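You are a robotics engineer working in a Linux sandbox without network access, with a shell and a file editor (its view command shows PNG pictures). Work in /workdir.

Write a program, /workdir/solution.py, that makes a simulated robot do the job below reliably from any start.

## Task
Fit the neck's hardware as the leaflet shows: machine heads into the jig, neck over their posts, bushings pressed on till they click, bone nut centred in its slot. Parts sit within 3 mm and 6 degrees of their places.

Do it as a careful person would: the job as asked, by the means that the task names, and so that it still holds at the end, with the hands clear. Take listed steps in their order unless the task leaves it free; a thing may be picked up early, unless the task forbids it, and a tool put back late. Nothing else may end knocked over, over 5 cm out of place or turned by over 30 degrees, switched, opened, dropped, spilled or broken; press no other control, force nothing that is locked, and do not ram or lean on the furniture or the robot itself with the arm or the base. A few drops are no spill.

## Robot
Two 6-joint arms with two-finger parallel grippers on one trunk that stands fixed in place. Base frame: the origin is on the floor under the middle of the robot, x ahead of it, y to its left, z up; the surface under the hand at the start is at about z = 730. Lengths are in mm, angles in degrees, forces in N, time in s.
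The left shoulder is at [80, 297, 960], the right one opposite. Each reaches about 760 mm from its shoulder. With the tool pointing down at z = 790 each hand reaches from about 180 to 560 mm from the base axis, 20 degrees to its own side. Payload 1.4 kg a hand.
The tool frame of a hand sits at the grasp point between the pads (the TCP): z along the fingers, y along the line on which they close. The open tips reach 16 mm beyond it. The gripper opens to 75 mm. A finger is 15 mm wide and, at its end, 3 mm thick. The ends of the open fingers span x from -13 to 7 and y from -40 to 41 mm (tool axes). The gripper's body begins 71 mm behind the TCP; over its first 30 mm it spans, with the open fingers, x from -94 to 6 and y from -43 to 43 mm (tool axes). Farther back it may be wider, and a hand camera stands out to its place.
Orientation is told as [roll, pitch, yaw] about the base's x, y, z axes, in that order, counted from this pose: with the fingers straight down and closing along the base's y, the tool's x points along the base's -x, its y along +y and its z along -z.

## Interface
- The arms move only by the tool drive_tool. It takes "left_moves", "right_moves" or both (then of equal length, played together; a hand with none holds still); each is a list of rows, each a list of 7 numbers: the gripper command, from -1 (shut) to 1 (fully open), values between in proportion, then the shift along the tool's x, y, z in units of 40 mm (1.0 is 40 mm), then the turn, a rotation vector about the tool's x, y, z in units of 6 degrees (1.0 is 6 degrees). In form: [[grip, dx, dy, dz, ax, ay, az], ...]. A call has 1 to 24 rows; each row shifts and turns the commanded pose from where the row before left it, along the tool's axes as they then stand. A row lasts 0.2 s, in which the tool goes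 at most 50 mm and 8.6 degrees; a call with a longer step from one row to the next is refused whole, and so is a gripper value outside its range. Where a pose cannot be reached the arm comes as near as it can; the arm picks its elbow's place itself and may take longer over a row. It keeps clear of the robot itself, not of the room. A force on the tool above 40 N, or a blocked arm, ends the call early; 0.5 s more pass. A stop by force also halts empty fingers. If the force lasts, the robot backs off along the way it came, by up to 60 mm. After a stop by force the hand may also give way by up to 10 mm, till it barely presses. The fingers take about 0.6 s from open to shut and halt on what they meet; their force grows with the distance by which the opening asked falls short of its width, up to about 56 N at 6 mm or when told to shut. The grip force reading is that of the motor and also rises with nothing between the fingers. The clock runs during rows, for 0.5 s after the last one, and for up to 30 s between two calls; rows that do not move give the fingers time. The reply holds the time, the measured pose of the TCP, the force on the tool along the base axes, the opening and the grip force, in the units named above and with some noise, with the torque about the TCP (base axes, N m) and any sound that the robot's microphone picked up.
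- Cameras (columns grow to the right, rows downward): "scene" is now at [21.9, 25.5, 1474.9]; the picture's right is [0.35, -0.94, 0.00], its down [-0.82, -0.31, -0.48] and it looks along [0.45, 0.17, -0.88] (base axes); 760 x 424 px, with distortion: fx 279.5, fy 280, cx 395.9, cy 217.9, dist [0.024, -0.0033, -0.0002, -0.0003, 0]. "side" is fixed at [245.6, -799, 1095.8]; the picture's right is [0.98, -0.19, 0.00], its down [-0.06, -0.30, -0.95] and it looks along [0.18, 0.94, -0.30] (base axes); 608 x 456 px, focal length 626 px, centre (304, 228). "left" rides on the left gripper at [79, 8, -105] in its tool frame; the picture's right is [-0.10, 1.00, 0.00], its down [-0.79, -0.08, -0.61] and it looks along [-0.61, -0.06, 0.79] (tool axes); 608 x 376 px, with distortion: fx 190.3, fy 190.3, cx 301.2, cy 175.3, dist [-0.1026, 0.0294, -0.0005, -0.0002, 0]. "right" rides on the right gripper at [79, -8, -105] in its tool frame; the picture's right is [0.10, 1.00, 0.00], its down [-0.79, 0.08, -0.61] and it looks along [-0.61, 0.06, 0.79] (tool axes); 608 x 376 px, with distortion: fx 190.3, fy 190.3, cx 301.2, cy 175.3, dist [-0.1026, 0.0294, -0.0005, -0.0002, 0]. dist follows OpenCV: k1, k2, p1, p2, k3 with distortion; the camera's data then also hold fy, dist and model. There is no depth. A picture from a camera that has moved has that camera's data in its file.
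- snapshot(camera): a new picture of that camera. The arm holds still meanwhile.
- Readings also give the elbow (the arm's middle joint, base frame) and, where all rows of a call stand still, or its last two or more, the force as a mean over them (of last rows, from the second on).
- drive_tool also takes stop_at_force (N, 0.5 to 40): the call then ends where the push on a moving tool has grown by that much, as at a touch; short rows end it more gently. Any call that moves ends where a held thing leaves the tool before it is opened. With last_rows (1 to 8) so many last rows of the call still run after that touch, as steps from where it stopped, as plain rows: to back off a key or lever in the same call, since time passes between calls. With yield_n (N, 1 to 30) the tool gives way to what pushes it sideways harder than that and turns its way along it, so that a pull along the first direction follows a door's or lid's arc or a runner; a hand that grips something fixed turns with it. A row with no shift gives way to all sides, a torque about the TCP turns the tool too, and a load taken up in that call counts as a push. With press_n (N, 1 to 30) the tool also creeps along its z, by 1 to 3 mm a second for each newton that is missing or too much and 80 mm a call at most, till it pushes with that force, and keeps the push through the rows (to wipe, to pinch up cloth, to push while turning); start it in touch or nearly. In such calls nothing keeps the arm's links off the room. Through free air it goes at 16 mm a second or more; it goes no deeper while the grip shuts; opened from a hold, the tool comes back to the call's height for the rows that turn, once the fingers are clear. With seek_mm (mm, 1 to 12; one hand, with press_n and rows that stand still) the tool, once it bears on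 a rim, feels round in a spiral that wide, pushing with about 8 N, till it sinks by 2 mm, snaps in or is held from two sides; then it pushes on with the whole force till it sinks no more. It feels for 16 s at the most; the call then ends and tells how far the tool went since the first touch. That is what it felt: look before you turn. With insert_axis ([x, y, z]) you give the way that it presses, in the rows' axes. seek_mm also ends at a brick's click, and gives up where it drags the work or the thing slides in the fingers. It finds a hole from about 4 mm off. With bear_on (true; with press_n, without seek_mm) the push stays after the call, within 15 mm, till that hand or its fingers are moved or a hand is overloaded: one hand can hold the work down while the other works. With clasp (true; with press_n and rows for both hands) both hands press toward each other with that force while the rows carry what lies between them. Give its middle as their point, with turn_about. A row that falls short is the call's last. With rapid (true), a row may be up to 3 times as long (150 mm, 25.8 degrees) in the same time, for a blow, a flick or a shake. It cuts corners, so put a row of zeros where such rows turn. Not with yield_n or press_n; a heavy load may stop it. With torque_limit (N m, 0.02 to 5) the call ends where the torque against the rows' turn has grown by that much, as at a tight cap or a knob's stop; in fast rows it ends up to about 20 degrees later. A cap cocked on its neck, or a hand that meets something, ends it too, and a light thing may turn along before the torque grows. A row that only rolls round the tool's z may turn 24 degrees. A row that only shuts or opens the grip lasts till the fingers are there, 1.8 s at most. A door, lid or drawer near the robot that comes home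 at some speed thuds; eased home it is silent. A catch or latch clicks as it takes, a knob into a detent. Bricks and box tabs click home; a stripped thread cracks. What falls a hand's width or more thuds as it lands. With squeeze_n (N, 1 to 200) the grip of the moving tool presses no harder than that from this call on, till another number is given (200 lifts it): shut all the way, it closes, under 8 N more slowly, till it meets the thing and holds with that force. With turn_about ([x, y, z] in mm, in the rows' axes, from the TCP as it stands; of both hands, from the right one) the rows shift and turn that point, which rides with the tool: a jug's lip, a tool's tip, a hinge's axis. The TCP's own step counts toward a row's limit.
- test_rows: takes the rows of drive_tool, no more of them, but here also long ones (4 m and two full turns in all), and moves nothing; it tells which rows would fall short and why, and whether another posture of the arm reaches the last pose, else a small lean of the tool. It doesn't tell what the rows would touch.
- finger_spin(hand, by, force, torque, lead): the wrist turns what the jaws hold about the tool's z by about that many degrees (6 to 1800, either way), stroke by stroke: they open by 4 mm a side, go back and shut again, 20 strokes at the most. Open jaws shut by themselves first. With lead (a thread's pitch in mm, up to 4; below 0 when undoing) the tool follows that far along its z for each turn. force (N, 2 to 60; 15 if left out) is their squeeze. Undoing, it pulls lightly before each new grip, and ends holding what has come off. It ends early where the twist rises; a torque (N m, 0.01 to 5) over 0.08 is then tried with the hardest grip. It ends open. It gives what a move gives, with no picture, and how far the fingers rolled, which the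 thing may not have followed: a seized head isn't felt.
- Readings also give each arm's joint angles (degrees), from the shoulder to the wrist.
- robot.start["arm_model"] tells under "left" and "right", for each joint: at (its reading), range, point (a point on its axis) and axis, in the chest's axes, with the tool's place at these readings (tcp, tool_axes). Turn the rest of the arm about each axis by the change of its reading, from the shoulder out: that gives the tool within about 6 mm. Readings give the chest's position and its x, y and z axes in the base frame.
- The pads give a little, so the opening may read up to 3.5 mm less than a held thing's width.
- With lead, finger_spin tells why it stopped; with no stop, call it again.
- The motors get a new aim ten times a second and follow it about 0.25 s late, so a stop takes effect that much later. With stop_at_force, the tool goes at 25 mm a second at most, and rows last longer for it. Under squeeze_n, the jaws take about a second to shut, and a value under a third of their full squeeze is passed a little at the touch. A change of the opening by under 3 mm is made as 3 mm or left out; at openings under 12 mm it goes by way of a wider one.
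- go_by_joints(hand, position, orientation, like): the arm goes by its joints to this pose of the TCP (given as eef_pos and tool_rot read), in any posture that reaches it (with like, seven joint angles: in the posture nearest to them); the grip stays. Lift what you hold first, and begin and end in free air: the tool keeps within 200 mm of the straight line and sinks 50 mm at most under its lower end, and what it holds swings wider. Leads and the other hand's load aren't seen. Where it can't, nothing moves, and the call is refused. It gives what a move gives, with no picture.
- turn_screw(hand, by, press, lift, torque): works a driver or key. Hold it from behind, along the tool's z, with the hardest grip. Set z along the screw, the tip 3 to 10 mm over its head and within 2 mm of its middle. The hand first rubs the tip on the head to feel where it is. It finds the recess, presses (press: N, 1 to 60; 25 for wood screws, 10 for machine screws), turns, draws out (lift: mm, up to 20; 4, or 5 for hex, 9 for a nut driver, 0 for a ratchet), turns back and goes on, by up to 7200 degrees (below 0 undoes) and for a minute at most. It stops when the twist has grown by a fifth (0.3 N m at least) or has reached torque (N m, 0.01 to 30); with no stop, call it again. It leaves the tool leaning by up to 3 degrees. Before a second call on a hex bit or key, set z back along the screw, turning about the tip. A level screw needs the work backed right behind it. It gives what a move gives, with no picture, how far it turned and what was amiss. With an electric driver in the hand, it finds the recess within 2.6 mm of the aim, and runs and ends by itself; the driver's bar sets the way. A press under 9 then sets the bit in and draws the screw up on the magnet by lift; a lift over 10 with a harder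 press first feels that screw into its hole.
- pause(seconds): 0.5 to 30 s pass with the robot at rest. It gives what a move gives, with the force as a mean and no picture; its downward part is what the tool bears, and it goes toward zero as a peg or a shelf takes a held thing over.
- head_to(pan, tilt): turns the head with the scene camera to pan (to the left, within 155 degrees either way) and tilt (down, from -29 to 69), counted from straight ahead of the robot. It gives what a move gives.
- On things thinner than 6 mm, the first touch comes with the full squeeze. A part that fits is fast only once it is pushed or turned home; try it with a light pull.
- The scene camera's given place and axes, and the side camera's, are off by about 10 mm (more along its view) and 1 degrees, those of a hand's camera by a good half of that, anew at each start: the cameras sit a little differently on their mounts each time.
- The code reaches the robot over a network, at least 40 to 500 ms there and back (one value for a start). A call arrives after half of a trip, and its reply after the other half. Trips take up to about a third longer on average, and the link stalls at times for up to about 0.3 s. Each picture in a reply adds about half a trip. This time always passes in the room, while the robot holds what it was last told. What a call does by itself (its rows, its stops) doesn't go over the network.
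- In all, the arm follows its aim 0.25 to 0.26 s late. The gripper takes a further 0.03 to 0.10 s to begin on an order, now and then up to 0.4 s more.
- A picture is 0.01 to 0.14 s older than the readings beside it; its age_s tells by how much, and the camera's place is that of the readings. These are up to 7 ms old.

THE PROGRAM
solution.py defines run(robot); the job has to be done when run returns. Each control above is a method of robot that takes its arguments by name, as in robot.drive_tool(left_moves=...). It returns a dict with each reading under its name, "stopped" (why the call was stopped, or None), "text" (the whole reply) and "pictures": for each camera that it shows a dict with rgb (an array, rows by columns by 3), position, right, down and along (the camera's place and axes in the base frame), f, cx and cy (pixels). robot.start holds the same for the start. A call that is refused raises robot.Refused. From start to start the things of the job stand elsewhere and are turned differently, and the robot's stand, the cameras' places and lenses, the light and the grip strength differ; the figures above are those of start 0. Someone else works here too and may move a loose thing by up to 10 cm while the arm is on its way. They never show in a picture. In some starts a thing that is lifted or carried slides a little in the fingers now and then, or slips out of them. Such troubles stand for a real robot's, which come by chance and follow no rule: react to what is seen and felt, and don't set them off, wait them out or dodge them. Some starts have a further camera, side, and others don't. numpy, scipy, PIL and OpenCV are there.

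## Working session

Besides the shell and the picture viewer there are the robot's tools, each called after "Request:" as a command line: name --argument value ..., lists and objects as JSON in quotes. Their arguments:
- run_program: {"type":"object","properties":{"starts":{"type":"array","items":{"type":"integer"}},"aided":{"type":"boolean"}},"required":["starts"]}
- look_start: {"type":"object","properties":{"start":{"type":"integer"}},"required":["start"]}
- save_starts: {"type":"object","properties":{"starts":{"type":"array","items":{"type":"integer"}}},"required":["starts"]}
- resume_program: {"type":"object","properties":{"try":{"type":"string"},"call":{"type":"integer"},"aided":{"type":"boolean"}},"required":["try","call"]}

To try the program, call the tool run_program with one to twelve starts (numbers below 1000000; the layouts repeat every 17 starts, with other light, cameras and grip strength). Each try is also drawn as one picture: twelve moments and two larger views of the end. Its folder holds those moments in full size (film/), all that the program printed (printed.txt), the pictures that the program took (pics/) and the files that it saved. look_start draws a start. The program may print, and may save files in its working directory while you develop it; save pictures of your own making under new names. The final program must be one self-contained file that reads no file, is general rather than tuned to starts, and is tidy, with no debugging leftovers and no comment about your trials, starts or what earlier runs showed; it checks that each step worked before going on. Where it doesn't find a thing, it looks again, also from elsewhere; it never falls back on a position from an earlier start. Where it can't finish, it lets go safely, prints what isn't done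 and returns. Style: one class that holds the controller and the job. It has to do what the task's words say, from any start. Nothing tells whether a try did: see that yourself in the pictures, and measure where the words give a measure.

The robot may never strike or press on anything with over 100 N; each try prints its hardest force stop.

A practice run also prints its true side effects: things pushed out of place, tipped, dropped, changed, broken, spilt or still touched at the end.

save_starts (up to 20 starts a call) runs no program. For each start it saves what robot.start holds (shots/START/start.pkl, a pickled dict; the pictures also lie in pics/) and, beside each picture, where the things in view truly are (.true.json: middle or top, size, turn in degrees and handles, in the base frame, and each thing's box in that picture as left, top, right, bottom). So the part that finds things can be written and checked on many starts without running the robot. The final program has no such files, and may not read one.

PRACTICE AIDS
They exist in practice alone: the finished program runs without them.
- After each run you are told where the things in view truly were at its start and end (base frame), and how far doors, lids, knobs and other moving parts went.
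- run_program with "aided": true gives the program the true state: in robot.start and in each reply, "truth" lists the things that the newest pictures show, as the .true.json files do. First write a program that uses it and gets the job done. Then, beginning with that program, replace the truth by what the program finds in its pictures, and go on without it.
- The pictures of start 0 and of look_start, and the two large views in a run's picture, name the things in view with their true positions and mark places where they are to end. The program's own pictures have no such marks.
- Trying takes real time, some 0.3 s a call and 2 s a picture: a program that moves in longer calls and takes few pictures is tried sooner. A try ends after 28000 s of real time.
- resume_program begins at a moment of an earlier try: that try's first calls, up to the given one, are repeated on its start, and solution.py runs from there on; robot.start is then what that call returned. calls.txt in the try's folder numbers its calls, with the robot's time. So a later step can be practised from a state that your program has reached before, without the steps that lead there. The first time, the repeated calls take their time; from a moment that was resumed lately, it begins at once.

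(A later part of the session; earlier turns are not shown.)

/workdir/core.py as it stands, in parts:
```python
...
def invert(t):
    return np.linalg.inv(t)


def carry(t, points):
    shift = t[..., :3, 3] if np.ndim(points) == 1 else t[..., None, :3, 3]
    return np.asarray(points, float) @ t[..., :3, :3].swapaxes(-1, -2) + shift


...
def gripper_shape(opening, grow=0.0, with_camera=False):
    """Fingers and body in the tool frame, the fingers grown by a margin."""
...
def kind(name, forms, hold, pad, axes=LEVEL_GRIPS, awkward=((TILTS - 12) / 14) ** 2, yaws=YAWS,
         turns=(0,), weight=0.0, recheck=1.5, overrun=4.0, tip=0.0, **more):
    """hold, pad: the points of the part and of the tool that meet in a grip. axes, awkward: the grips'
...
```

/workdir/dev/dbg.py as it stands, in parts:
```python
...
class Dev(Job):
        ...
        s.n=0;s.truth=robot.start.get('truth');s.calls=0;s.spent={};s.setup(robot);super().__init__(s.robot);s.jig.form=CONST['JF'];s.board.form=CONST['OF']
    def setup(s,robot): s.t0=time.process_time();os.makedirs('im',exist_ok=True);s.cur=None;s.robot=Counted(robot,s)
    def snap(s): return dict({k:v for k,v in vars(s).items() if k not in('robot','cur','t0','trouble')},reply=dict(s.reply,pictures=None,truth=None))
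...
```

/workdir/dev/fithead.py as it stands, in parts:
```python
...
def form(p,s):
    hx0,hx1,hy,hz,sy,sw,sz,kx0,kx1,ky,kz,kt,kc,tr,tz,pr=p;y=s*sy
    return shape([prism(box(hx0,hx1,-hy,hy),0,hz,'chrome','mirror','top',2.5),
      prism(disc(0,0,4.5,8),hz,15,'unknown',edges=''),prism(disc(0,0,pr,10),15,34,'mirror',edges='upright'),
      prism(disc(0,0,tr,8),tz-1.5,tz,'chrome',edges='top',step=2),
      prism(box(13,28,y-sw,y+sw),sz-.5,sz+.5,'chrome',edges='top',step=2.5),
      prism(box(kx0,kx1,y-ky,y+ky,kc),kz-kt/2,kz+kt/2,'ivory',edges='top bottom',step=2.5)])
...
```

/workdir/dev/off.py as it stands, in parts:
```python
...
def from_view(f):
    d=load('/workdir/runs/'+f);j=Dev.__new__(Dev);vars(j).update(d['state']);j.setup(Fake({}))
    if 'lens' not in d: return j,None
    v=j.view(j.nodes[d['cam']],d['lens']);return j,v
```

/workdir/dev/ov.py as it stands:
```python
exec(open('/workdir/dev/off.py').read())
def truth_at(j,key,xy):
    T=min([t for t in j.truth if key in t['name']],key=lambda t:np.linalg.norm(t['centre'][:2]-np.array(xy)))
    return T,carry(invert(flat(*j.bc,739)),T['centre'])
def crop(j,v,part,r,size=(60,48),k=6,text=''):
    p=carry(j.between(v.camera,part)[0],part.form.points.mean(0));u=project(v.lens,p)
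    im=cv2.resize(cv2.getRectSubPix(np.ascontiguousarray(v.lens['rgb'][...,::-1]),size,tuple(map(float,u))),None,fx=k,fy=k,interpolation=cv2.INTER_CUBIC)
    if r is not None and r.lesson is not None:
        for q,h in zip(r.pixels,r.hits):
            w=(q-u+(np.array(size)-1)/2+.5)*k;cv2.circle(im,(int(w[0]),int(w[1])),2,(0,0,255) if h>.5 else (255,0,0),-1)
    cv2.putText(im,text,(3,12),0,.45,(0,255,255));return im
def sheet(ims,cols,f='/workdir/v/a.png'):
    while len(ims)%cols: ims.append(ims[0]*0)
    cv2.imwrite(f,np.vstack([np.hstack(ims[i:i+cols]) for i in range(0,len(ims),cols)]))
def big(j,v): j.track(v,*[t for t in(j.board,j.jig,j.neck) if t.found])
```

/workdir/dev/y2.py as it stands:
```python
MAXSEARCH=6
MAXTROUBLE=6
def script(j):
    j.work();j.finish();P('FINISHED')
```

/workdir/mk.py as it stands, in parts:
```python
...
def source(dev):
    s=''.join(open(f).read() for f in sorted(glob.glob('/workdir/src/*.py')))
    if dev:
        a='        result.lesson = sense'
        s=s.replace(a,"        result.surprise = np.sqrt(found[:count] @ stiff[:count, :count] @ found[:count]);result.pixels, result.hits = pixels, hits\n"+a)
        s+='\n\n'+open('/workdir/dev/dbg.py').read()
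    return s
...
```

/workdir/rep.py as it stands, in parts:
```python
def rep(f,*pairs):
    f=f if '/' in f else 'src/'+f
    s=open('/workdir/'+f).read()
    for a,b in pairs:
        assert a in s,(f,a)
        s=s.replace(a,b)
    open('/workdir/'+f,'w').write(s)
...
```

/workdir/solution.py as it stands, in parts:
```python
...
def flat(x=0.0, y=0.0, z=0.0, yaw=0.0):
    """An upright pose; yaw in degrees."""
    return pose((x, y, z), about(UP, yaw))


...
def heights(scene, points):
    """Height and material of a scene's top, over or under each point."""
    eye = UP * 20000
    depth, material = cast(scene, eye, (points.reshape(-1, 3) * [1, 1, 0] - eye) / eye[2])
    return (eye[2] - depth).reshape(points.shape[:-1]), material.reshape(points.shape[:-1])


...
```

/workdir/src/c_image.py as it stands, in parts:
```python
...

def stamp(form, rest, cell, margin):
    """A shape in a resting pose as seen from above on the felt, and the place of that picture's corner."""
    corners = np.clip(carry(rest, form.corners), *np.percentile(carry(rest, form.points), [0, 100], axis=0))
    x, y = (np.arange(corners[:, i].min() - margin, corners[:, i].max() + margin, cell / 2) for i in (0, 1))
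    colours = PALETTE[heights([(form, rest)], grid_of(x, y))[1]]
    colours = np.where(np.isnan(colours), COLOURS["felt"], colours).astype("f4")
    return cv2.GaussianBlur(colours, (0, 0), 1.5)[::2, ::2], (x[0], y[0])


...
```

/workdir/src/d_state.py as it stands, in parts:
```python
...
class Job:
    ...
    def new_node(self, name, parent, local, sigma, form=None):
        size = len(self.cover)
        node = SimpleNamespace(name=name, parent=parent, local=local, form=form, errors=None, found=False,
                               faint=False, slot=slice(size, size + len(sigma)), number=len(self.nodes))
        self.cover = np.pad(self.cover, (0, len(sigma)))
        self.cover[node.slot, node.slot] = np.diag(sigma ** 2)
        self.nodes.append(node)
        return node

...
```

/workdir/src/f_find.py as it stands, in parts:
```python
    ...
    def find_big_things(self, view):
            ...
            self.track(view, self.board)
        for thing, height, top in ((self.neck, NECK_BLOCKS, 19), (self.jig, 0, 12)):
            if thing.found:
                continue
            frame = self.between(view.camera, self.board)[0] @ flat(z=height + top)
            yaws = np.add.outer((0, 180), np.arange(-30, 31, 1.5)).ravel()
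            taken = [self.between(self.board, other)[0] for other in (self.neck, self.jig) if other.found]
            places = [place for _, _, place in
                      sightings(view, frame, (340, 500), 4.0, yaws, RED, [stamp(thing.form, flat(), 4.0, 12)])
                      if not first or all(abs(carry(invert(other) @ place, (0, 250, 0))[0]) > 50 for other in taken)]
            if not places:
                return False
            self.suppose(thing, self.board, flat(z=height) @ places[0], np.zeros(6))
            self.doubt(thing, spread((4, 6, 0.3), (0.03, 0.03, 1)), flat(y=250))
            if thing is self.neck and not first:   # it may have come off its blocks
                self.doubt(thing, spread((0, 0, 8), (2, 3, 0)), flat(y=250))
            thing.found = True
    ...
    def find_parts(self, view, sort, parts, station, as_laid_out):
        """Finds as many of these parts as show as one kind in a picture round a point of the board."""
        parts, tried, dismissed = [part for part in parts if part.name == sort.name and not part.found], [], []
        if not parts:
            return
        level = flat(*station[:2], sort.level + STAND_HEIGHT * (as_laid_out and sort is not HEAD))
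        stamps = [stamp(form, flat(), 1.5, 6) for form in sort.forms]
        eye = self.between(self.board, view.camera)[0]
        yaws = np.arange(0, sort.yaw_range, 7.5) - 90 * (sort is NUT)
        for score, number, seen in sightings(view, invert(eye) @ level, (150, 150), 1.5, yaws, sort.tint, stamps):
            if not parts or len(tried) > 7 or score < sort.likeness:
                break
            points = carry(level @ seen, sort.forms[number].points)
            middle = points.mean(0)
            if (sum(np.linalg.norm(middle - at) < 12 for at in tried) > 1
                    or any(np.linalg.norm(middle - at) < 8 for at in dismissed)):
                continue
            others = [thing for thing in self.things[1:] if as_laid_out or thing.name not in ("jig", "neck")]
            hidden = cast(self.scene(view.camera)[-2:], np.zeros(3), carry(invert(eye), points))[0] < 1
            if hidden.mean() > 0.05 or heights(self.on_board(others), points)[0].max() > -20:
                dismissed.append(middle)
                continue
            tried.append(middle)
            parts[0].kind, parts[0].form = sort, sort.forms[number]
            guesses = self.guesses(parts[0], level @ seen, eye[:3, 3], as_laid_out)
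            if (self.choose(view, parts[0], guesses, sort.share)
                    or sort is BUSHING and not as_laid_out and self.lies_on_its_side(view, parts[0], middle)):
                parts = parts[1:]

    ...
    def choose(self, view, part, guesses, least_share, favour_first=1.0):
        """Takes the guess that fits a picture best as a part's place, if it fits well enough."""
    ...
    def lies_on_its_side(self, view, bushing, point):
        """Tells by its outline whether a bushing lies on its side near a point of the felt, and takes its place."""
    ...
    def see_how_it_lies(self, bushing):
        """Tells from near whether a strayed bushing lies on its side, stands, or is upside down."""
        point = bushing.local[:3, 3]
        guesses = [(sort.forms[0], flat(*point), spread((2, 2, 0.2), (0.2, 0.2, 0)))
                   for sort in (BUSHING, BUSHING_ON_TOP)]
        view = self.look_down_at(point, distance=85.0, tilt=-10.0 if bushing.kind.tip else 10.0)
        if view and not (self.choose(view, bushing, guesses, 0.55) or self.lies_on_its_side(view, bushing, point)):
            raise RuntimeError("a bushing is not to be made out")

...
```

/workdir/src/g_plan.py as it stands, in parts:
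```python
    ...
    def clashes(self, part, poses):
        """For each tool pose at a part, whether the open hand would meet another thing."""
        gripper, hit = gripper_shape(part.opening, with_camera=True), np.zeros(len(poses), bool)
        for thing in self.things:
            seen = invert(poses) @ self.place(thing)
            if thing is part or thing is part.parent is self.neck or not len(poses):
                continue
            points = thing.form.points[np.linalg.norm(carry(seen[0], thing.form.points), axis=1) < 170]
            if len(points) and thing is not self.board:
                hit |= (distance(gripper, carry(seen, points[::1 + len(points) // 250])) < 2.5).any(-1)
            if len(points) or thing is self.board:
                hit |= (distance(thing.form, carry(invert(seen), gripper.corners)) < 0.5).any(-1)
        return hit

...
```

```bash
cd /workdir && grep -vE "^    (moved|match )" runs/040_start0/log.txt | cut -c1-190; grep -E "^    moved" runs/040_start0/log.txt | awk '{print NR": "$0}' | cut -c1-130 | head -24
```

```text
   release bass12 on boar5 [99.9 -241.8 64.9 y0.5 l0.2] w 0.0
    fingers 32 -> 32.0
SEARCH [  99.85 -241.81   64.9 ]
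VIEW 65 right t=552.8 call=275 cpu=0 [476.6 -92.3 858.7 y30 t10]
   choose bass12 False [110.0 -281.3 25.1 y-82.3 l20.0] 
   choose bass12 False [112.5 -247.2 21.1 y-81.4 l20.0] 
   choose bass12 False [7.9 -199.5 0.0 y-67.5 l0.0] 
   choose bass12 False [129.3 -308.4 10.9 y104.7 l20.0] 
   choose bass12 False [110.5 -282.7 25.3 y96.3 l20.0] 
   choose bass12 False [85.1 -204.7 21.2 y-91.1 l20.0] 
   choose bass12 False [110.1 -248.6 24.6 y-96.9 l20.0] 
   choose bass12 False [87.4 -266.5 23.3 y43.5 l20.0] 
   choose bass12/side True [27.4 -237.4 -0.0 y-73.1 l0.0] err [-29.9  -7.3 -14.5] true treb [454.0, -96.0, 772.0] y-89.0 l0
MARK stand call=275 t=552.8
STANDUP bass12/side [27.4 -237.4 -0.0 y-73.1 l0.0] err [-29.9  -7.3 -14.5] true treb [454.0, -96.0, 772.0] y-89.0 l0
MARK carry call=275 t=552.8
MARK stand call=275 t=552.8
STANDUP bass12/side [27.4 -237.4 -0.0 y-73.1 l0.0] err [-29.9  -7.3 -14.5] true treb [454.0, -96.0, 772.0] y-89.0 l0
VIEW 66 right t=578.2 call=279 cpu=19 [411.0 -49.2 814.1 y108 t-25]
      bass12/side True [27.4 -237.6 0.1 y-73.3 l0.0] err [-29.9  -7.5 -14.4] true treb [454.0, -96.0, 772.0] y-89.0 l0
VIEW 67 right t=581.3 call=281 cpu=20 [418.3 -41.3 779.7 y106 t-24]
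      bass12/side True [27.4 -237.7 0.1 y-73.4 l0.0] err [-30.   -7.6 -14.4] true treb [454.0, -96.0, 772.0] y-89.0 l0
    trim 0.8 -> [ 0.48 -0.31] yaw 0.33 1 kicks [1.  1.4 1.5 0.8 1.7 1.2]
   in hand bass12/side [0.28 0.19 1.15]
    fingers 0 -> 4.5
VIEW 68 right t=592.5 call=287 cpu=21 [413.7 -46.9 779.6 y108 t-25]
SETDOWN bass12/side [413.9 -47.2 779.2 y107 t-25]
VIEW 69 right t=602.8 call=292 cpu=22 [371.2 -39.6 802.4 y46 t34]
   release bass12/side on boar5 [-18.9 -192.2 0.8 y-134.9 l60.3] w 4.7
    fingers 13 -> 12.7
   set down [376.3 -34.7 807.3 y46 t36]
SEARCH [ -18.93 -192.22   -0.26]
VIEW 70 right t=619.4 call=299 cpu=24 [375.2 -35.1 860.5 y45 t-0]
   choose bass12 True [-27.3 -200.9 -0.0 y141.9 l0.0] err [-0.6 -0.4  0.5] true bass [356.0, -39.0, 757.0] y52.0 l0
MARK carry call=299 t=619.4
PLAN bass11 [366.3 -221.5 735.3 y-101.6 l17.6] right from [372.9 -228.4 769.9 y-26 t-7] to boar5 [374.6 -128.2 775.0 y46 t10] cpu 3.5
VIEW 71 right t=632.2 call=303 cpu=30 [373.2 -227.0 824.6 y-25 t-7]
      bass11 True [-32.1 -380.0 -9.2 y-99.3 l11.1] err [ 1.7 -0.7 -0.2] true bass [359.0, -246.0, 748.0] y170.0 l0
VIEW 72 right t=635.9 call=305 cpu=31 [381.7 -221.8 784.6 y-23 t2]
      bass11 True [-31.3 -380.3 -10.0 y-100.1 l8.5] err [ 1.6 -0.3 -0.5] true bass [359.0, -246.0, 748.0] y170.0 l0
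    trim 0.8 -> [-0.34  0.08] yaw 0.10 1 kicks [1.  1.4 1.5 0.8 1.7 1.2]
   in hand bass11 [ 0.46 -0.21  0.54]
    fingers 0 -> 4.5
VIEW 73 right t=645.8 call=310 cpu=32 [370.5 -223.4 784.1 y-24 t-2]
      bass11 True [-29.3 -379.7 9.7 y-96.7 l6.5] err [ 0.9 -1.  -0.1] true bass [362.0, -245.0, 767.0] y174.0 l1
VIEW 74 right t=655.0 call=314 cpu=33 [375.3 -126.8 798.6 y43 t5]
      bass11 True [-20.5 -285.3 25.1 y-29.1 l0.5] err [0.3 1.1 0.6] true bass [386.0, -146.0, 782.0] y-119.0 l7
   release bass11 on boar5 [-18.5 -283.1 1.6 y-30.0 l0.5] w 4.7
    fingers 32 -> 31.7
CARRIED bass11 False
MARK carry call=318 t=665.3
PLAN bass11 [376.8 -125.3 739.2 y-29.4 l0.0] right from [374.7 -125.4 774.9 y1 t15] to jig6 [510.3 -85.1 789.7 y31 t15] cpu 1.0
VIEW 75 right t=672.1 call=322 cpu=35 [375.6 -124.2 830.4 y1 t15]
      bass11 True [-17.6 -282.4 0.0 y-30.8 l0.0] err [ 0.1 -0.3  0.5] true bass [389.0, -142.0, 757.0] y-121.0 l0
VIEW 76 right t=675.4 call=324 cpu=36 [383.8 -119.2 793.6 y-1 t18]
      bass11 True [-17.5 -282.4 0.0 y-30.9 l0.0] err [ 0.2 -0.3  0.5] true bass [389.0, -142.0, 757.0] y-121.0 l0
    trim 0.8 -> [-0.01 -0.38] yaw 0.14 1 kicks [1.  1.4 1.5 0.8 1.7 1.2]
   in hand bass11 [ 0.69 -0.87  0.4 ]
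    fingers 0 -> 4.5
VIEW 77 right t=686.8 call=330 cpu=37 [376.3 -123.8 794.8 y-0 t15]
      bass11 True [-17.5 -281.7 19.5 y-31.3 l0.3] err [0.  0.3 0. ] true bass [389.0, -142.0, 777.0] y-121.0 l0
VIEW 78 right t=693.4 call=333 cpu=38 [509.5 -85.4 819.6 y31 t15]
      bass11 True [115.8 -243.5 44.1 y0.6 l0.3] err [-0.2 -0.4  0.6] true bass [526.0, -95.0, 801.0] y-90.0 l1
VIEW 79 right t=696.6 call=335 cpu=39 [513.4 -83.4 802.3 y31 t15]
      bass11 True [120.4 -242.0 27.4 y0.1 l0.9] err [ 0.1 -0.1  0.1] true bass [530.0, -94.0, 785.0] y-91.0 l0
    trim 0.8 -> [-0.18  0.01] yaw 0.13 2 kicks [1.  1.4 1.5 1.  1.7 1.2]
   release bass11 on jig6 [21.1 0.0 15.1 y0.1 l0.1] w 4.5
    fingers 32 -> 31.6
VIEW 80 right t=707.2 call=341 cpu=40 [511.1 -84.3 815.1 y31 t14]
      bass11 True [117.0 -243.4 15.1 y0.3 l0.3] err [-0.  -0.2  0.7] true bass [527.0, -95.0, 772.0] y-91.0 l0
CARRIED bass11 True
FINISHED
MARK end call=341 t=707.2
cpu 40.496652348999994 {'drive_tool': array([ 41.  , 136.74]), 'test_rows': array([ 6.  , 21.12]), 'snapshot': array([16.  , 14.27]), 'pause': array([ 8. , 10.7])}
1:     moved 6 short [-0.14 -0.25  0.43 -0.39 -0.1  -0.03] [ 0.3 -0.8  0.1] F [2.9, 0.9, -0.8]
2:     moved 3 short [-0.02  0.33 -0.24  0.14  0.29  0.13] [ 0.4 -0.8 -1.4] F [0.3, 1.1, -0.7]
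3:     moved 12 short [-0.17  0.23 -0.71  0.26 -0.01 -0.08] [2.  0.5 0.8] F [-0.5, -1.0, -0.5]
4:     moved 4 short [-0.11 -0.08  0.44 -0.44  0.09 -0.08] [ 0.4 -1.2 -1.1] F [-0.4, -1.0, -0.1]
5:     moved 9 short [ 0.02  0.16  0.06 -0.02  0.08  0.01] [-0.4 -0.6 -1.1] F [0.1, 0.1, 0.0]
6:     moved 5 short [-0.07 -0.72  1.05 -0.46  0.03 -0.03] [-0.7 -1.6  1.5] F [0.5, 0.1, -0.1]
7:     moved 20 short [-0.11 -0.1   0.01 -0.37 -0.05 -0.1 ] [1.7 0.5 1.2] F [0.7, 0.4, -0.4]
8:     moved 5 short [-0.1  -0.13  0.33 -0.08 -0.05  0.01] [-1.  -1.4 -0.5] F [0.2, 0.1, -0.9]
9:     moved 7 short [-0.13  0.76  0.11 -0.47  0.01 -0.09] [-0.4 -1.7 -4.7] F [-0.9, -1.0, 2.7]
10:     moved 6 short [-0.02  0.42 -0.18  0.77 -0.04 -0.03] [-2.1 -1.8 -3.3] F [-0.4, 0.6, -0.3]
11:     moved 20 short [ 0.09  0.08  0.16 -0.4   0.18  0.01] [ 0.5  0.5 -1.4] F [-0.7, -0.7, -0.4]
12:     moved 11 short [-0.04  0.16 -0.27  0.39  0.07 -0.12] [-0.2 -0.5  0.3] F [-1.6, 0.1, -0.3]
13:     moved 6 short [ 0.16 -0.11  0.33 -0.14  0.33  0.24] [-1.3 -0.1 -0.6] F [0.2, 0.3, -0.6]
14:     moved 11 short [ 0.01  0.1   0.01 -0.06 -0.01 -0.09] [-0.2  0.  -0.5] F [-1.2, 0.0, -0.6]
15:     moved 5 short [-0.07 -0.36  0.19  0.05 -0.06 -0.03] [-0.4 -0.3  1.4] F [-0.5, 0.1, -0.3]
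16:     moved 16 short [-0.07 -0.15 -0.04  0.27  0.02  0.18] [-0.2 -0.5  1.1] F [-0.4, -0.5, 0.2]
17:     moved 4 short [-0.   -0.27  0.03  0.15  0.11  0.03] [ 0.1 -0.3  1.5] F [1.1, -0.4, -0.9]
18:     moved 7 short [-0.05  0.85  0.17 -0.55  0.02 -0.08] [-1.1 -1.2 -5.7] F [-0.2, 0.4, 3.6]
19:     moved 6 short [-0.03 -0.19  0.42 -0.48 -0.02 -0.03] [-0.2 -0.3 -0.5] F [0.3, -0.4, -0.9]
20:     moved 13 short [-0.19 -0.12  0.28 -0.12 -0.16 -0.17] [-0.6 -1.2 -0.4] F [0.1, 1.2, -0.3]
21:     moved 5 short [-0.08 -0.1   0.28 -0.26  0.02  0.  ] [-0.2 -0.8 -0.3] F [-0.5, -0.2, -0.1]
22:     moved 10 short [ 0.01  0.11 -0.01  0.11  0.09  0.  ] [-0.5 -0.5 -0.6] F [0.5, -0.4, 0.2]
23:     moved 5 short [-0.05 -0.07 -0.12  0.25  0.01  0.05] [ 0.1 -0.2  0.8] F [1.1, 0.6, -0.4]
24:     moved 14 short [ 0.03 -0.16 -0.05 -0.25  0.13  0.11] [1.5 0.7 1.6] F [-0.9, 0.6, -0.5]
```

```bash
cd /workdir && python - <<'E'
from rep import *
rep('src/f_find.py',('''        if view and not (self.choose(view, bushing, guesses, 0.55) or self.lies_on_its_side(view, bushing, point)):
''','''        if view and not (self.choose(view, bushing, guesses, 0.75) or self.lies_on_its_side(view, bushing, point)
                         or self.choose(view, bushing, guesses, 0.5)):
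'''))
rep('src/g_plan.py',('''whether the open hand would meet another thing."""
''','''whether the hand would meet another thing, open or as it closes."""
'''),('''        for thing in self.things:
            seen = invert(poses)''','''        corners = np.vstack([gripper.corners, gripper_shape(part.kind.width[1]).corners])
        for thing in self.things:
            seen = invert(poses)'''),('carry(invert(seen), gripper.corners)','carry(invert(seen), corners)'))
E
cat > /tmp/s.py <<'E'
exec(open('/workdir/dev/ov.py').read())
for f in ['035_start0/im/063','035_start0/im/064']+['040_start0/im/%03d'%n for n in (65,66,67,68,69,70,78,80)]:
    j,v=from_view(f+'.pkl')
    print(f,[(T['centre'],T['yaw'],T['tilt']) for T in j.truth if 'treble' in T['name']])
E
python /tmp/s.py
```

```text
035_start0/im/063 [([453.0, -58.0, 772.0], -90.0, 0), ([453.0, -95.0, 772.0], -91.0, 0), ([453.0, -133.0, 772.0], -90.0, 0)]
035_start0/im/064 [([453.0, -58.0, 772.0], -90.0, 0), ([453.0, -95.0, 772.0], -91.0, 0), ([453.0, -133.0, 772.0], -90.0, 0)]
040_start0/im/065 [([451.0, -58.0, 771.0], -90.0, 12), ([454.0, -96.0, 772.0], -89.0, 0), ([453.0, -133.0, 772.0], -90.0, 0)]
040_start0/im/066 [([451.0, -58.0, 771.0], -90.0, 12), ([454.0, -96.0, 772.0], -89.0, 0), ([453.0, -133.0, 772.0], -90.0, 0)]
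040_start0/im/067 [([451.0, -58.0, 771.0], -90.0, 12), ([454.0, -96.0, 772.0], -89.0, 0), ([453.0, -133.0, 772.0], -90.0, 0)]
040_start0/im/068 [([451.0, -58.0, 771.0], -90.0, 12), ([454.0, -96.0, 772.0], -89.0, 0), ([453.0, -133.0, 772.0], -90.0, 0)]
040_start0/im/069 [([451.0, -58.0, 771.0], -90.0, 12), ([454.0, -96.0, 772.0], -89.0, 0), ([453.0, -133.0, 772.0], -90.0, 0)]
040_start0/im/070 [([451.0, -58.0, 771.0], -90.0, 12), ([454.0, -96.0, 772.0], -89.0, 0), ([453.0, -133.0, 772.0], -90.0, 0)]
040_start0/im/078 [([451.0, -58.0, 771.0], -90.0, 12), ([454.0, -96.0, 772.0], -89.0, 0), ([453.0, -133.0, 772.0], -90.0, 0)]
040_start0/im/080 [([451.0, -58.0, 771.0], -90.0, 12), ([454.0, -96.0, 772.0], -89.0, 0), ([453.0, -133.0, 772.0], -90.0, 0)]
```

```bash
cd /workdir && for d in runs/02[5-9]* runs/03[0-4]* runs/037*; do [ -f $d/log.txt ] && awk -v d=$(basename $d) '/^PLAN/{p=$2;n++} /left the tool/{print d, n, p}' $d/log.txt; done
```

```text
025_start0 14 nut8
025_start0 15 nut8
026_start25 6 bass9
026_start26 4 bass9
027_start40 16 nut8
027_start44 15 bush16
028_start55 10 neck7
034_start91 10 neck7
034_start91 11 neck7
034_start92 19 bush20
034_start93 7 bass9
```

```bash
cd /workdir && for d in 025_start0 027_start40; do echo == $d; awk '/^PLAN nut8/{f=1} f' runs/$d/log.txt | grep -vE "^    (moved|match )" | cut -c1-170 | head -32; done
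```

```text
== 025_start0
PLAN nut8 [366.6 277.0 747.6 y0.5 l0.0] left from [366.7 277.0 769.9 y1 t20] to neck7 [486.8 6.6 807.8 y1 t20] cpu 0.3
VIEW 114 left t=844.8 call=458 cpu=82 [367.2 278.1 823.4 y0 t20]
      nut8 True [-21.3 120.0 8.0 y-0.1 l0.0] err [-0.3 -0.   0. ] true bone [373.0, 270.0, 752.0] y-90.0 l0
VIEW 115 left t=848.1 call=460 cpu=83 [378.1 276.5 788.9 y1 t24]
      nut8 True [-21.3 120.0 8.0 y-0.1 l0.1] err [-0.3 -0.  -0. ] true bone [373.0, 270.0, 752.0] y-90.0 l0
    trim 0.6 -> [ 0.47 -0.31] yaw 0.00 0 kicks [0.7 1.4 1.2 1.3 1.4 1.1]
   in hand nut8 [-0.35 -0.47 -0.1 ]
    fingers 0 -> 3.6
   !! stopped in row 7 (left hand): the held thing left the tool; the commanded pose is now the measured one ['stopped in row 7 (left hand): the held thing left the tool;
TROUBLE the left arm was stopped: None call 464 view 115
MARK trouble call=464 t=856.9
   release nut8 on boar5 [-19.8 119.6 29.4 y-0.1 l0.6] w 0.0
    fingers 22 -> 22.0
SEARCH [-19.79 119.65  29.42]
VIEW 116 left t=866.8 call=470 cpu=84 [377.8 275.5 859.9 y0 t-5]
   choose nut8 True [-13.8 119.8 0.0 y-0.5 l0.0] err [ 2.2 -0.2 -8. ] true bone [378.0, 270.0, 752.0] y-90.0 l0
MARK carry call=470 t=866.8
PLAN nut8 [374.2 277.0 739.5 y0.1 l0.0] left from [374.2 277.0 761.9 y0 t20] to neck7 [486.8 6.4 807.8 y1 t20] cpu 0.2
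VIEW 117 left t=873.6 call=474 cpu=85 [375.3 277.9 816.7 y0 t20]
      nut8 True [-13.7 119.8 0.0 y-0.5 l0.0] err [ 2.3 -0.2 -8. ] true bone [378.0, 270.0, 752.0] y-90.0 l0
VIEW 118 left t=877.0 call=476 cpu=85 [385.4 276.0 779.2 y0 t23]
      nut8 True [-13.7 119.8 0.0 y-0.5 l0.0] err [ 2.3 -0.2 -8. ] true bone [378.0, 270.0, 752.0] y-90.0 l0
    trim 0.4 -> [-0.39  0.05] yaw -0.17 0 kicks [0.7 1.4 1.2 1.3 1.4 1.1]
   in hand nut8 [0.96 0.18 0.25]
    fingers 0 -> 15.9
TROUBLE a nut is not in the fingers as it should be call 478 view 118
MARK trouble call=478 t=882.7
SETDOWN nut8
   !! stopped in row 8 (left hand): the held thing left the tool; the commanded pose is now the measured one ['stopped in row 8 (left hand): the held thing left the tool;
TROUBLE the left arm was stopped: None call 480 view 118
MARK trouble call=480 t=886.1
   release nut8 on boar5 [-6.2 158.3 79.5 y0.5 l0.6] w 0.0
== 027_start40
PLAN nut8 [426.6 222.6 747.0 y0.2 l0.0] left from [429.6 222.7 769.1 y0 t10] to boar5 [381.4 43.2 761.1 y15 t10] cpu 1.5
VIEW 114 left t=933.9 call=459 cpu=99 [430.2 221.9 823.2 y0 t10]
      nut8 True [-21.2 120.1 8.0 y-0.1 l0.0] err [-0.2  0.1 -0. ] true bone [423.0, 220.0, 752.0] y-90.0 l0
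VIEW 115 left t=937.1 call=461 cpu=100 [439.5 219.1 789.3 y0 t13]
      nut8 True [-21.2 120.2 8.0 y-0.1 l0.0] err [-0.2  0.2 -0. ] true bone [423.0, 220.0, 752.0] y-90.0 l0
    trim 1.1 -> [-0.47 -0.37] yaw 0.09 1 kicks [1.4 1.1 1.2 1.8 1.2 1.3]
   in hand nut8 [ 0.01 -1.01 -0.96]
    fingers 0 -> 3.8
VIEW 116 left t=947.5 call=466 cpu=101 [429.9 222.6 789.6 y0 t10]
   !! stopped in row 17 (left hand): the held thing left the tool; the commanded pose is now the measured one ['stopped in row 17 (left hand): the held thing left the too
TROUBLE the left arm was stopped: None call 468 view 116
MARK trouble call=468 t=953.9
   release nut8 on boar5 [-72.5 -60.1 25.4 y14.9 l0.1] w 0.0
    fingers 22 -> 22.0
SEARCH [-72.48 -60.14  25.44]
VIEW 117 left t=965.2 call=474 cpu=102 [374.9 41.9 860.4 y-45 t-0]
   choose nut8 True [-71.4 -59.6 -0.0 y14.8 l0.0] err [-0.4 -0.6 -0. ] true bone [373.0, 41.0, 744.0] y-75.0 l0
MARK carry call=474 t=965.2
PLAN nut8 [376.6 43.0 739.0 y15.1 l0.0] right from [375.2 42.6 761.3 y15 t25] to neck7 [542.7 -48.0 807.2 y0 t25] cpu 0.2
VIEW 118 right t=980.6 call=480 cpu=103 [374.8 42.3 814.2 y15 t25]
      nut8 True [-71.4 -59.6 -0.0 y14.7 l0.0] err [-0.4 -0.6 -0. ] true bone [373.0, 41.0, 744.0] y-75.0 l0
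VIEW 119 right t=983.5 call=482 cpu=104 [379.3 49.3 782.0 y14 t27]
      nut8 True [-71.5 -59.6 -0.0 y14.6 l0.0] err [-0.5 -0.6 -0. ] true bone [373.0, 41.0, 744.0] y-75.0 l0
    trim 0.9 -> [ 0.51 -0.15] yaw 0.02 1 kicks [1.3 1.5 1.2 1.1 1.7 1.2]
   in hand nut8 [-0.34 -0.62  0.46]
    fingers 0 -> 3.5
VIEW 120 right t=993.6 call=487 cpu=104 [375.1 43.2 781.9 y15 t25]
VIEW 121 right t=998.9 call=489 cpu=105 [540.4 -44.8 838.2 y0 t25]
VIEW 122 right t=1002.5 call=491 cpu=106 [545.4 -46.5 819.2 y-0 t25]
    trim 1.8 -> [ 0.01 -0.  ] yaw -0.19 5 kicks [1.8 1.4 1.2 0.5 1.8 1.2]
VIEW 123 right t=1010.7 call=497 cpu=106 [544.7 -46.6 820.2 y0 t26]
    trim 0.9 -> [-0.28 -0.35] yaw -0.18 1 kicks [1.8 1.3 1.2 0.5 1.8 1.2]
```

```bash
cd /workdir && grep -hE -A0 "(DROPPED|LANDED) (nut|treb|bass)" runs/035_start*/log.txt | cut -c1-150; grep -A12 "LANDED nut" runs/035_start*/log.txt | grep -E "choose|GAVE" | cut -c1-190 | head -20
```

```text
DROPPED bass9 row 4 [-16.3 -316.3 64.1 y0.6 l0.3]
--
LANDED bass9 view 55 err [18.8 15.7 64.5] true bass [375.0, -184.0, 757.0] y-90.0 l0
--
DROPPED bass12 row 8 [99.9 -241.8 64.9 y0.5 l0.2]
--
LANDED bass12 view 65 err [-17.1 -35.9  50.5] true bass [527.0, -58.0, 772.0] y-90.0 l0
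--
DROPPED treb11 row 6 [-28.1 -233.8 65.1 y-166.0 l0.3]
--
LANDED treb11 view 19 err [ -8.1 -40.6  65.6] true treb [459.0, -49.0, 757.0] y-85.0 l0
--
DROPPED treb12 row 4 [22.5 -185.3 65.9 y175.7 l0.4]
--
LANDED treb12 view 30 err [41.6 12.9 66.5] true treb [459.0, -49.0, 757.0] y-85.0 l0
--
DROPPED bass9 row 10 [-46.0 51.2 64.8 y22.0 l0.5]
--
LANDED bass9 view 71 err [  1.6 -88.   65.4] true bass [462.0, 293.0, 757.0] y-59.0 l0
--
DROPPED nut8 row 11 [45.8 -127.2 74.2 y-3.9 l0.3]
--
LANDED nut8 view 213 err [ 24.5 -59.4  65.2] true bone [515.0, 82.0, 753.0] y-94.0 l155
--
DROPPED bass10 row 5 [8.8 -271.1 62.5 y-3.9 l0.9]
--
LANDED bass10 view 37 err [-34.8   7.9  48.2] true treb [503.0, -132.0, 772.0] y-90.0 l0
--
DROPPED bass9 row 14 [118.2 -279.8 55.5 y0.1 l0.2]
--
LANDED bass9 view 52 err [  1.2 -36.7  41. ] true bass [577.0, -95.0, 772.0] y-90.0 l0
--
DROPPED treb14 row 13 [73.1 -244.7 48.6 y-179.9 l0.6]
--
LANDED treb14 view 49 err [ -8.6 -13.6  28.2] true treb [510.0, -133.0, 778.0] y-6.0 l89
--
DROPPED bass10 row 7 [111.6 -243.8 64.0 y-1.4 l0.3]
--
LANDED bass10 view 34 err [ -6.2 -38.4  50.2] true bass [527.0, 42.0, 772.0] y-90.0 l0
--
DROPPED bass11 row 5 [42.7 -262.6 65.3 y-14.2 l0.4]
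--
LANDED bass11 view 43 err [-1.3 14.4 50.8] true treb [453.0, -33.0, 772.0] y-89.0 l0
--
DROPPED treb11 row 5 [54.9 -228.9 65.1 y-179.9 l0.1]
--
LANDED treb11 view 16 err [-19.7 -23.   50.7] true treb [553.0, -108.0, 772.0] y-89.0 l0
--
DROPPED bass10 row 12 [-8.8 -324.8 65.4 y-78.7 l11.0]
--
LANDED bass10 view 47 err [44.   2.9 70.3] true bass [445.0, -246.0, 750.0] y-84.0 l90
--
DROPPED treb11 row 4 [37.0 -225.7 66.0 y178.7 l0.3]
--
LANDED treb11 view 19 err [-21.6 -17.7  51.7] true treb [536.0, -59.0, 772.0] y-92.0 l0
--
DROPPED bass9 row 5 [12.4 -297.9 62.7 y5.2 l0.2]
--
LANDED bass9 view 44 err [-11.5 -15.4  48.2] true treb [534.0, -133.0, 772.0] y-92.0 l0
--
DROPPED treb10 row 4 [35.3 -194.0 63.6 y-179.1 l0.3]
--
LANDED treb10 view 10 err [ 39.2 -20.5  64.2] true treb [424.0, -76.0, 757.0] y-88.0 l0
--
DROPPED bass9 row 5 [6.7 -270.8 63.0 y-3.2 l0.6]
--
LANDED bass9 view 38 err [-36.7   9.4  48.6] true treb [503.0, -183.0, 772.0] y-89.0 l0
--
DROPPED treb13 row 7 [56.6 -201.8 65.5 y-179.7 l0.2]
--
LANDED treb13 view 17 err [-18.2   3.9  50.8] true treb [453.0, -108.0, 772.0] y-90.0 l0
--
DROPPED bass9 row 8 [44.2 -260.0 63.6 y7.3 l0.8]
--
LANDED bass9 view 33 err [  1.  -14.8  49.3] true treb [453.0, -145.0, 772.0] y-90.0 l0
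--
DROPPED bass11 row 13 [42.9 -248.4 64.8 y-75.4 l5.9]
--
LANDED bass11 view 54 err [-13.1  17.2  49.6] true treb [454.0, -182.0, 772.0] y-90.0 l0
runs/035_start1/log.txt-   choose nut8 True [-3.2 -62.5 50.9 y-5.1 l0.0] err [-24.2   5.5  41.9] true bone [515.0, 82.0, 753.0] y-94.0 l155
```

```bash
cd /workdir && python - <<'E'
from rep import *
rep('src/d_state.py',(', slot=slice(size, size + len(sigma)), number=len(self.nodes))',', slot=slice(size, size + len(sigma)))'))
rep('dev/dbg.py',('''    def setup(s,robot)''','''    def new_node(s,*a,**k):
        n=super().new_node(*a,**k);n.number=len(s.nodes)-1;return n
    def setup(s,robot)'''))
rep('src/c_image.py',('def stamp(form, rest, cell, margin):','def stamp(form, cell, margin):'),('A shape in a resting pose as seen','A shape as seen'),
('np.clip(carry(rest, form.corners), *np.percentile(carry(rest, form.points), [0, 100], axis=0))','np.clip(form.corners, form.points.min(0), form.points.max(0))'),('heights([(form, rest)]','heights([(form, flat())]'))
rep('src/f_find.py',('stamp(thing.form, flat(), 4.0, 12)','stamp(thing.form, 4.0, 12)'),('stamp(form, flat(), 1.5, 6)','stamp(form, 1.5, 6)'))
E
python mk.py; awk 'length>120{print FILENAME": "FNR}' src/*; python -m pyflakes solution.py 2>&1 | head; python mk.py dev/y2.py; rm -rf src_044; cp -r src src_044
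```

```text
python3.13: No module named pyflakes
```

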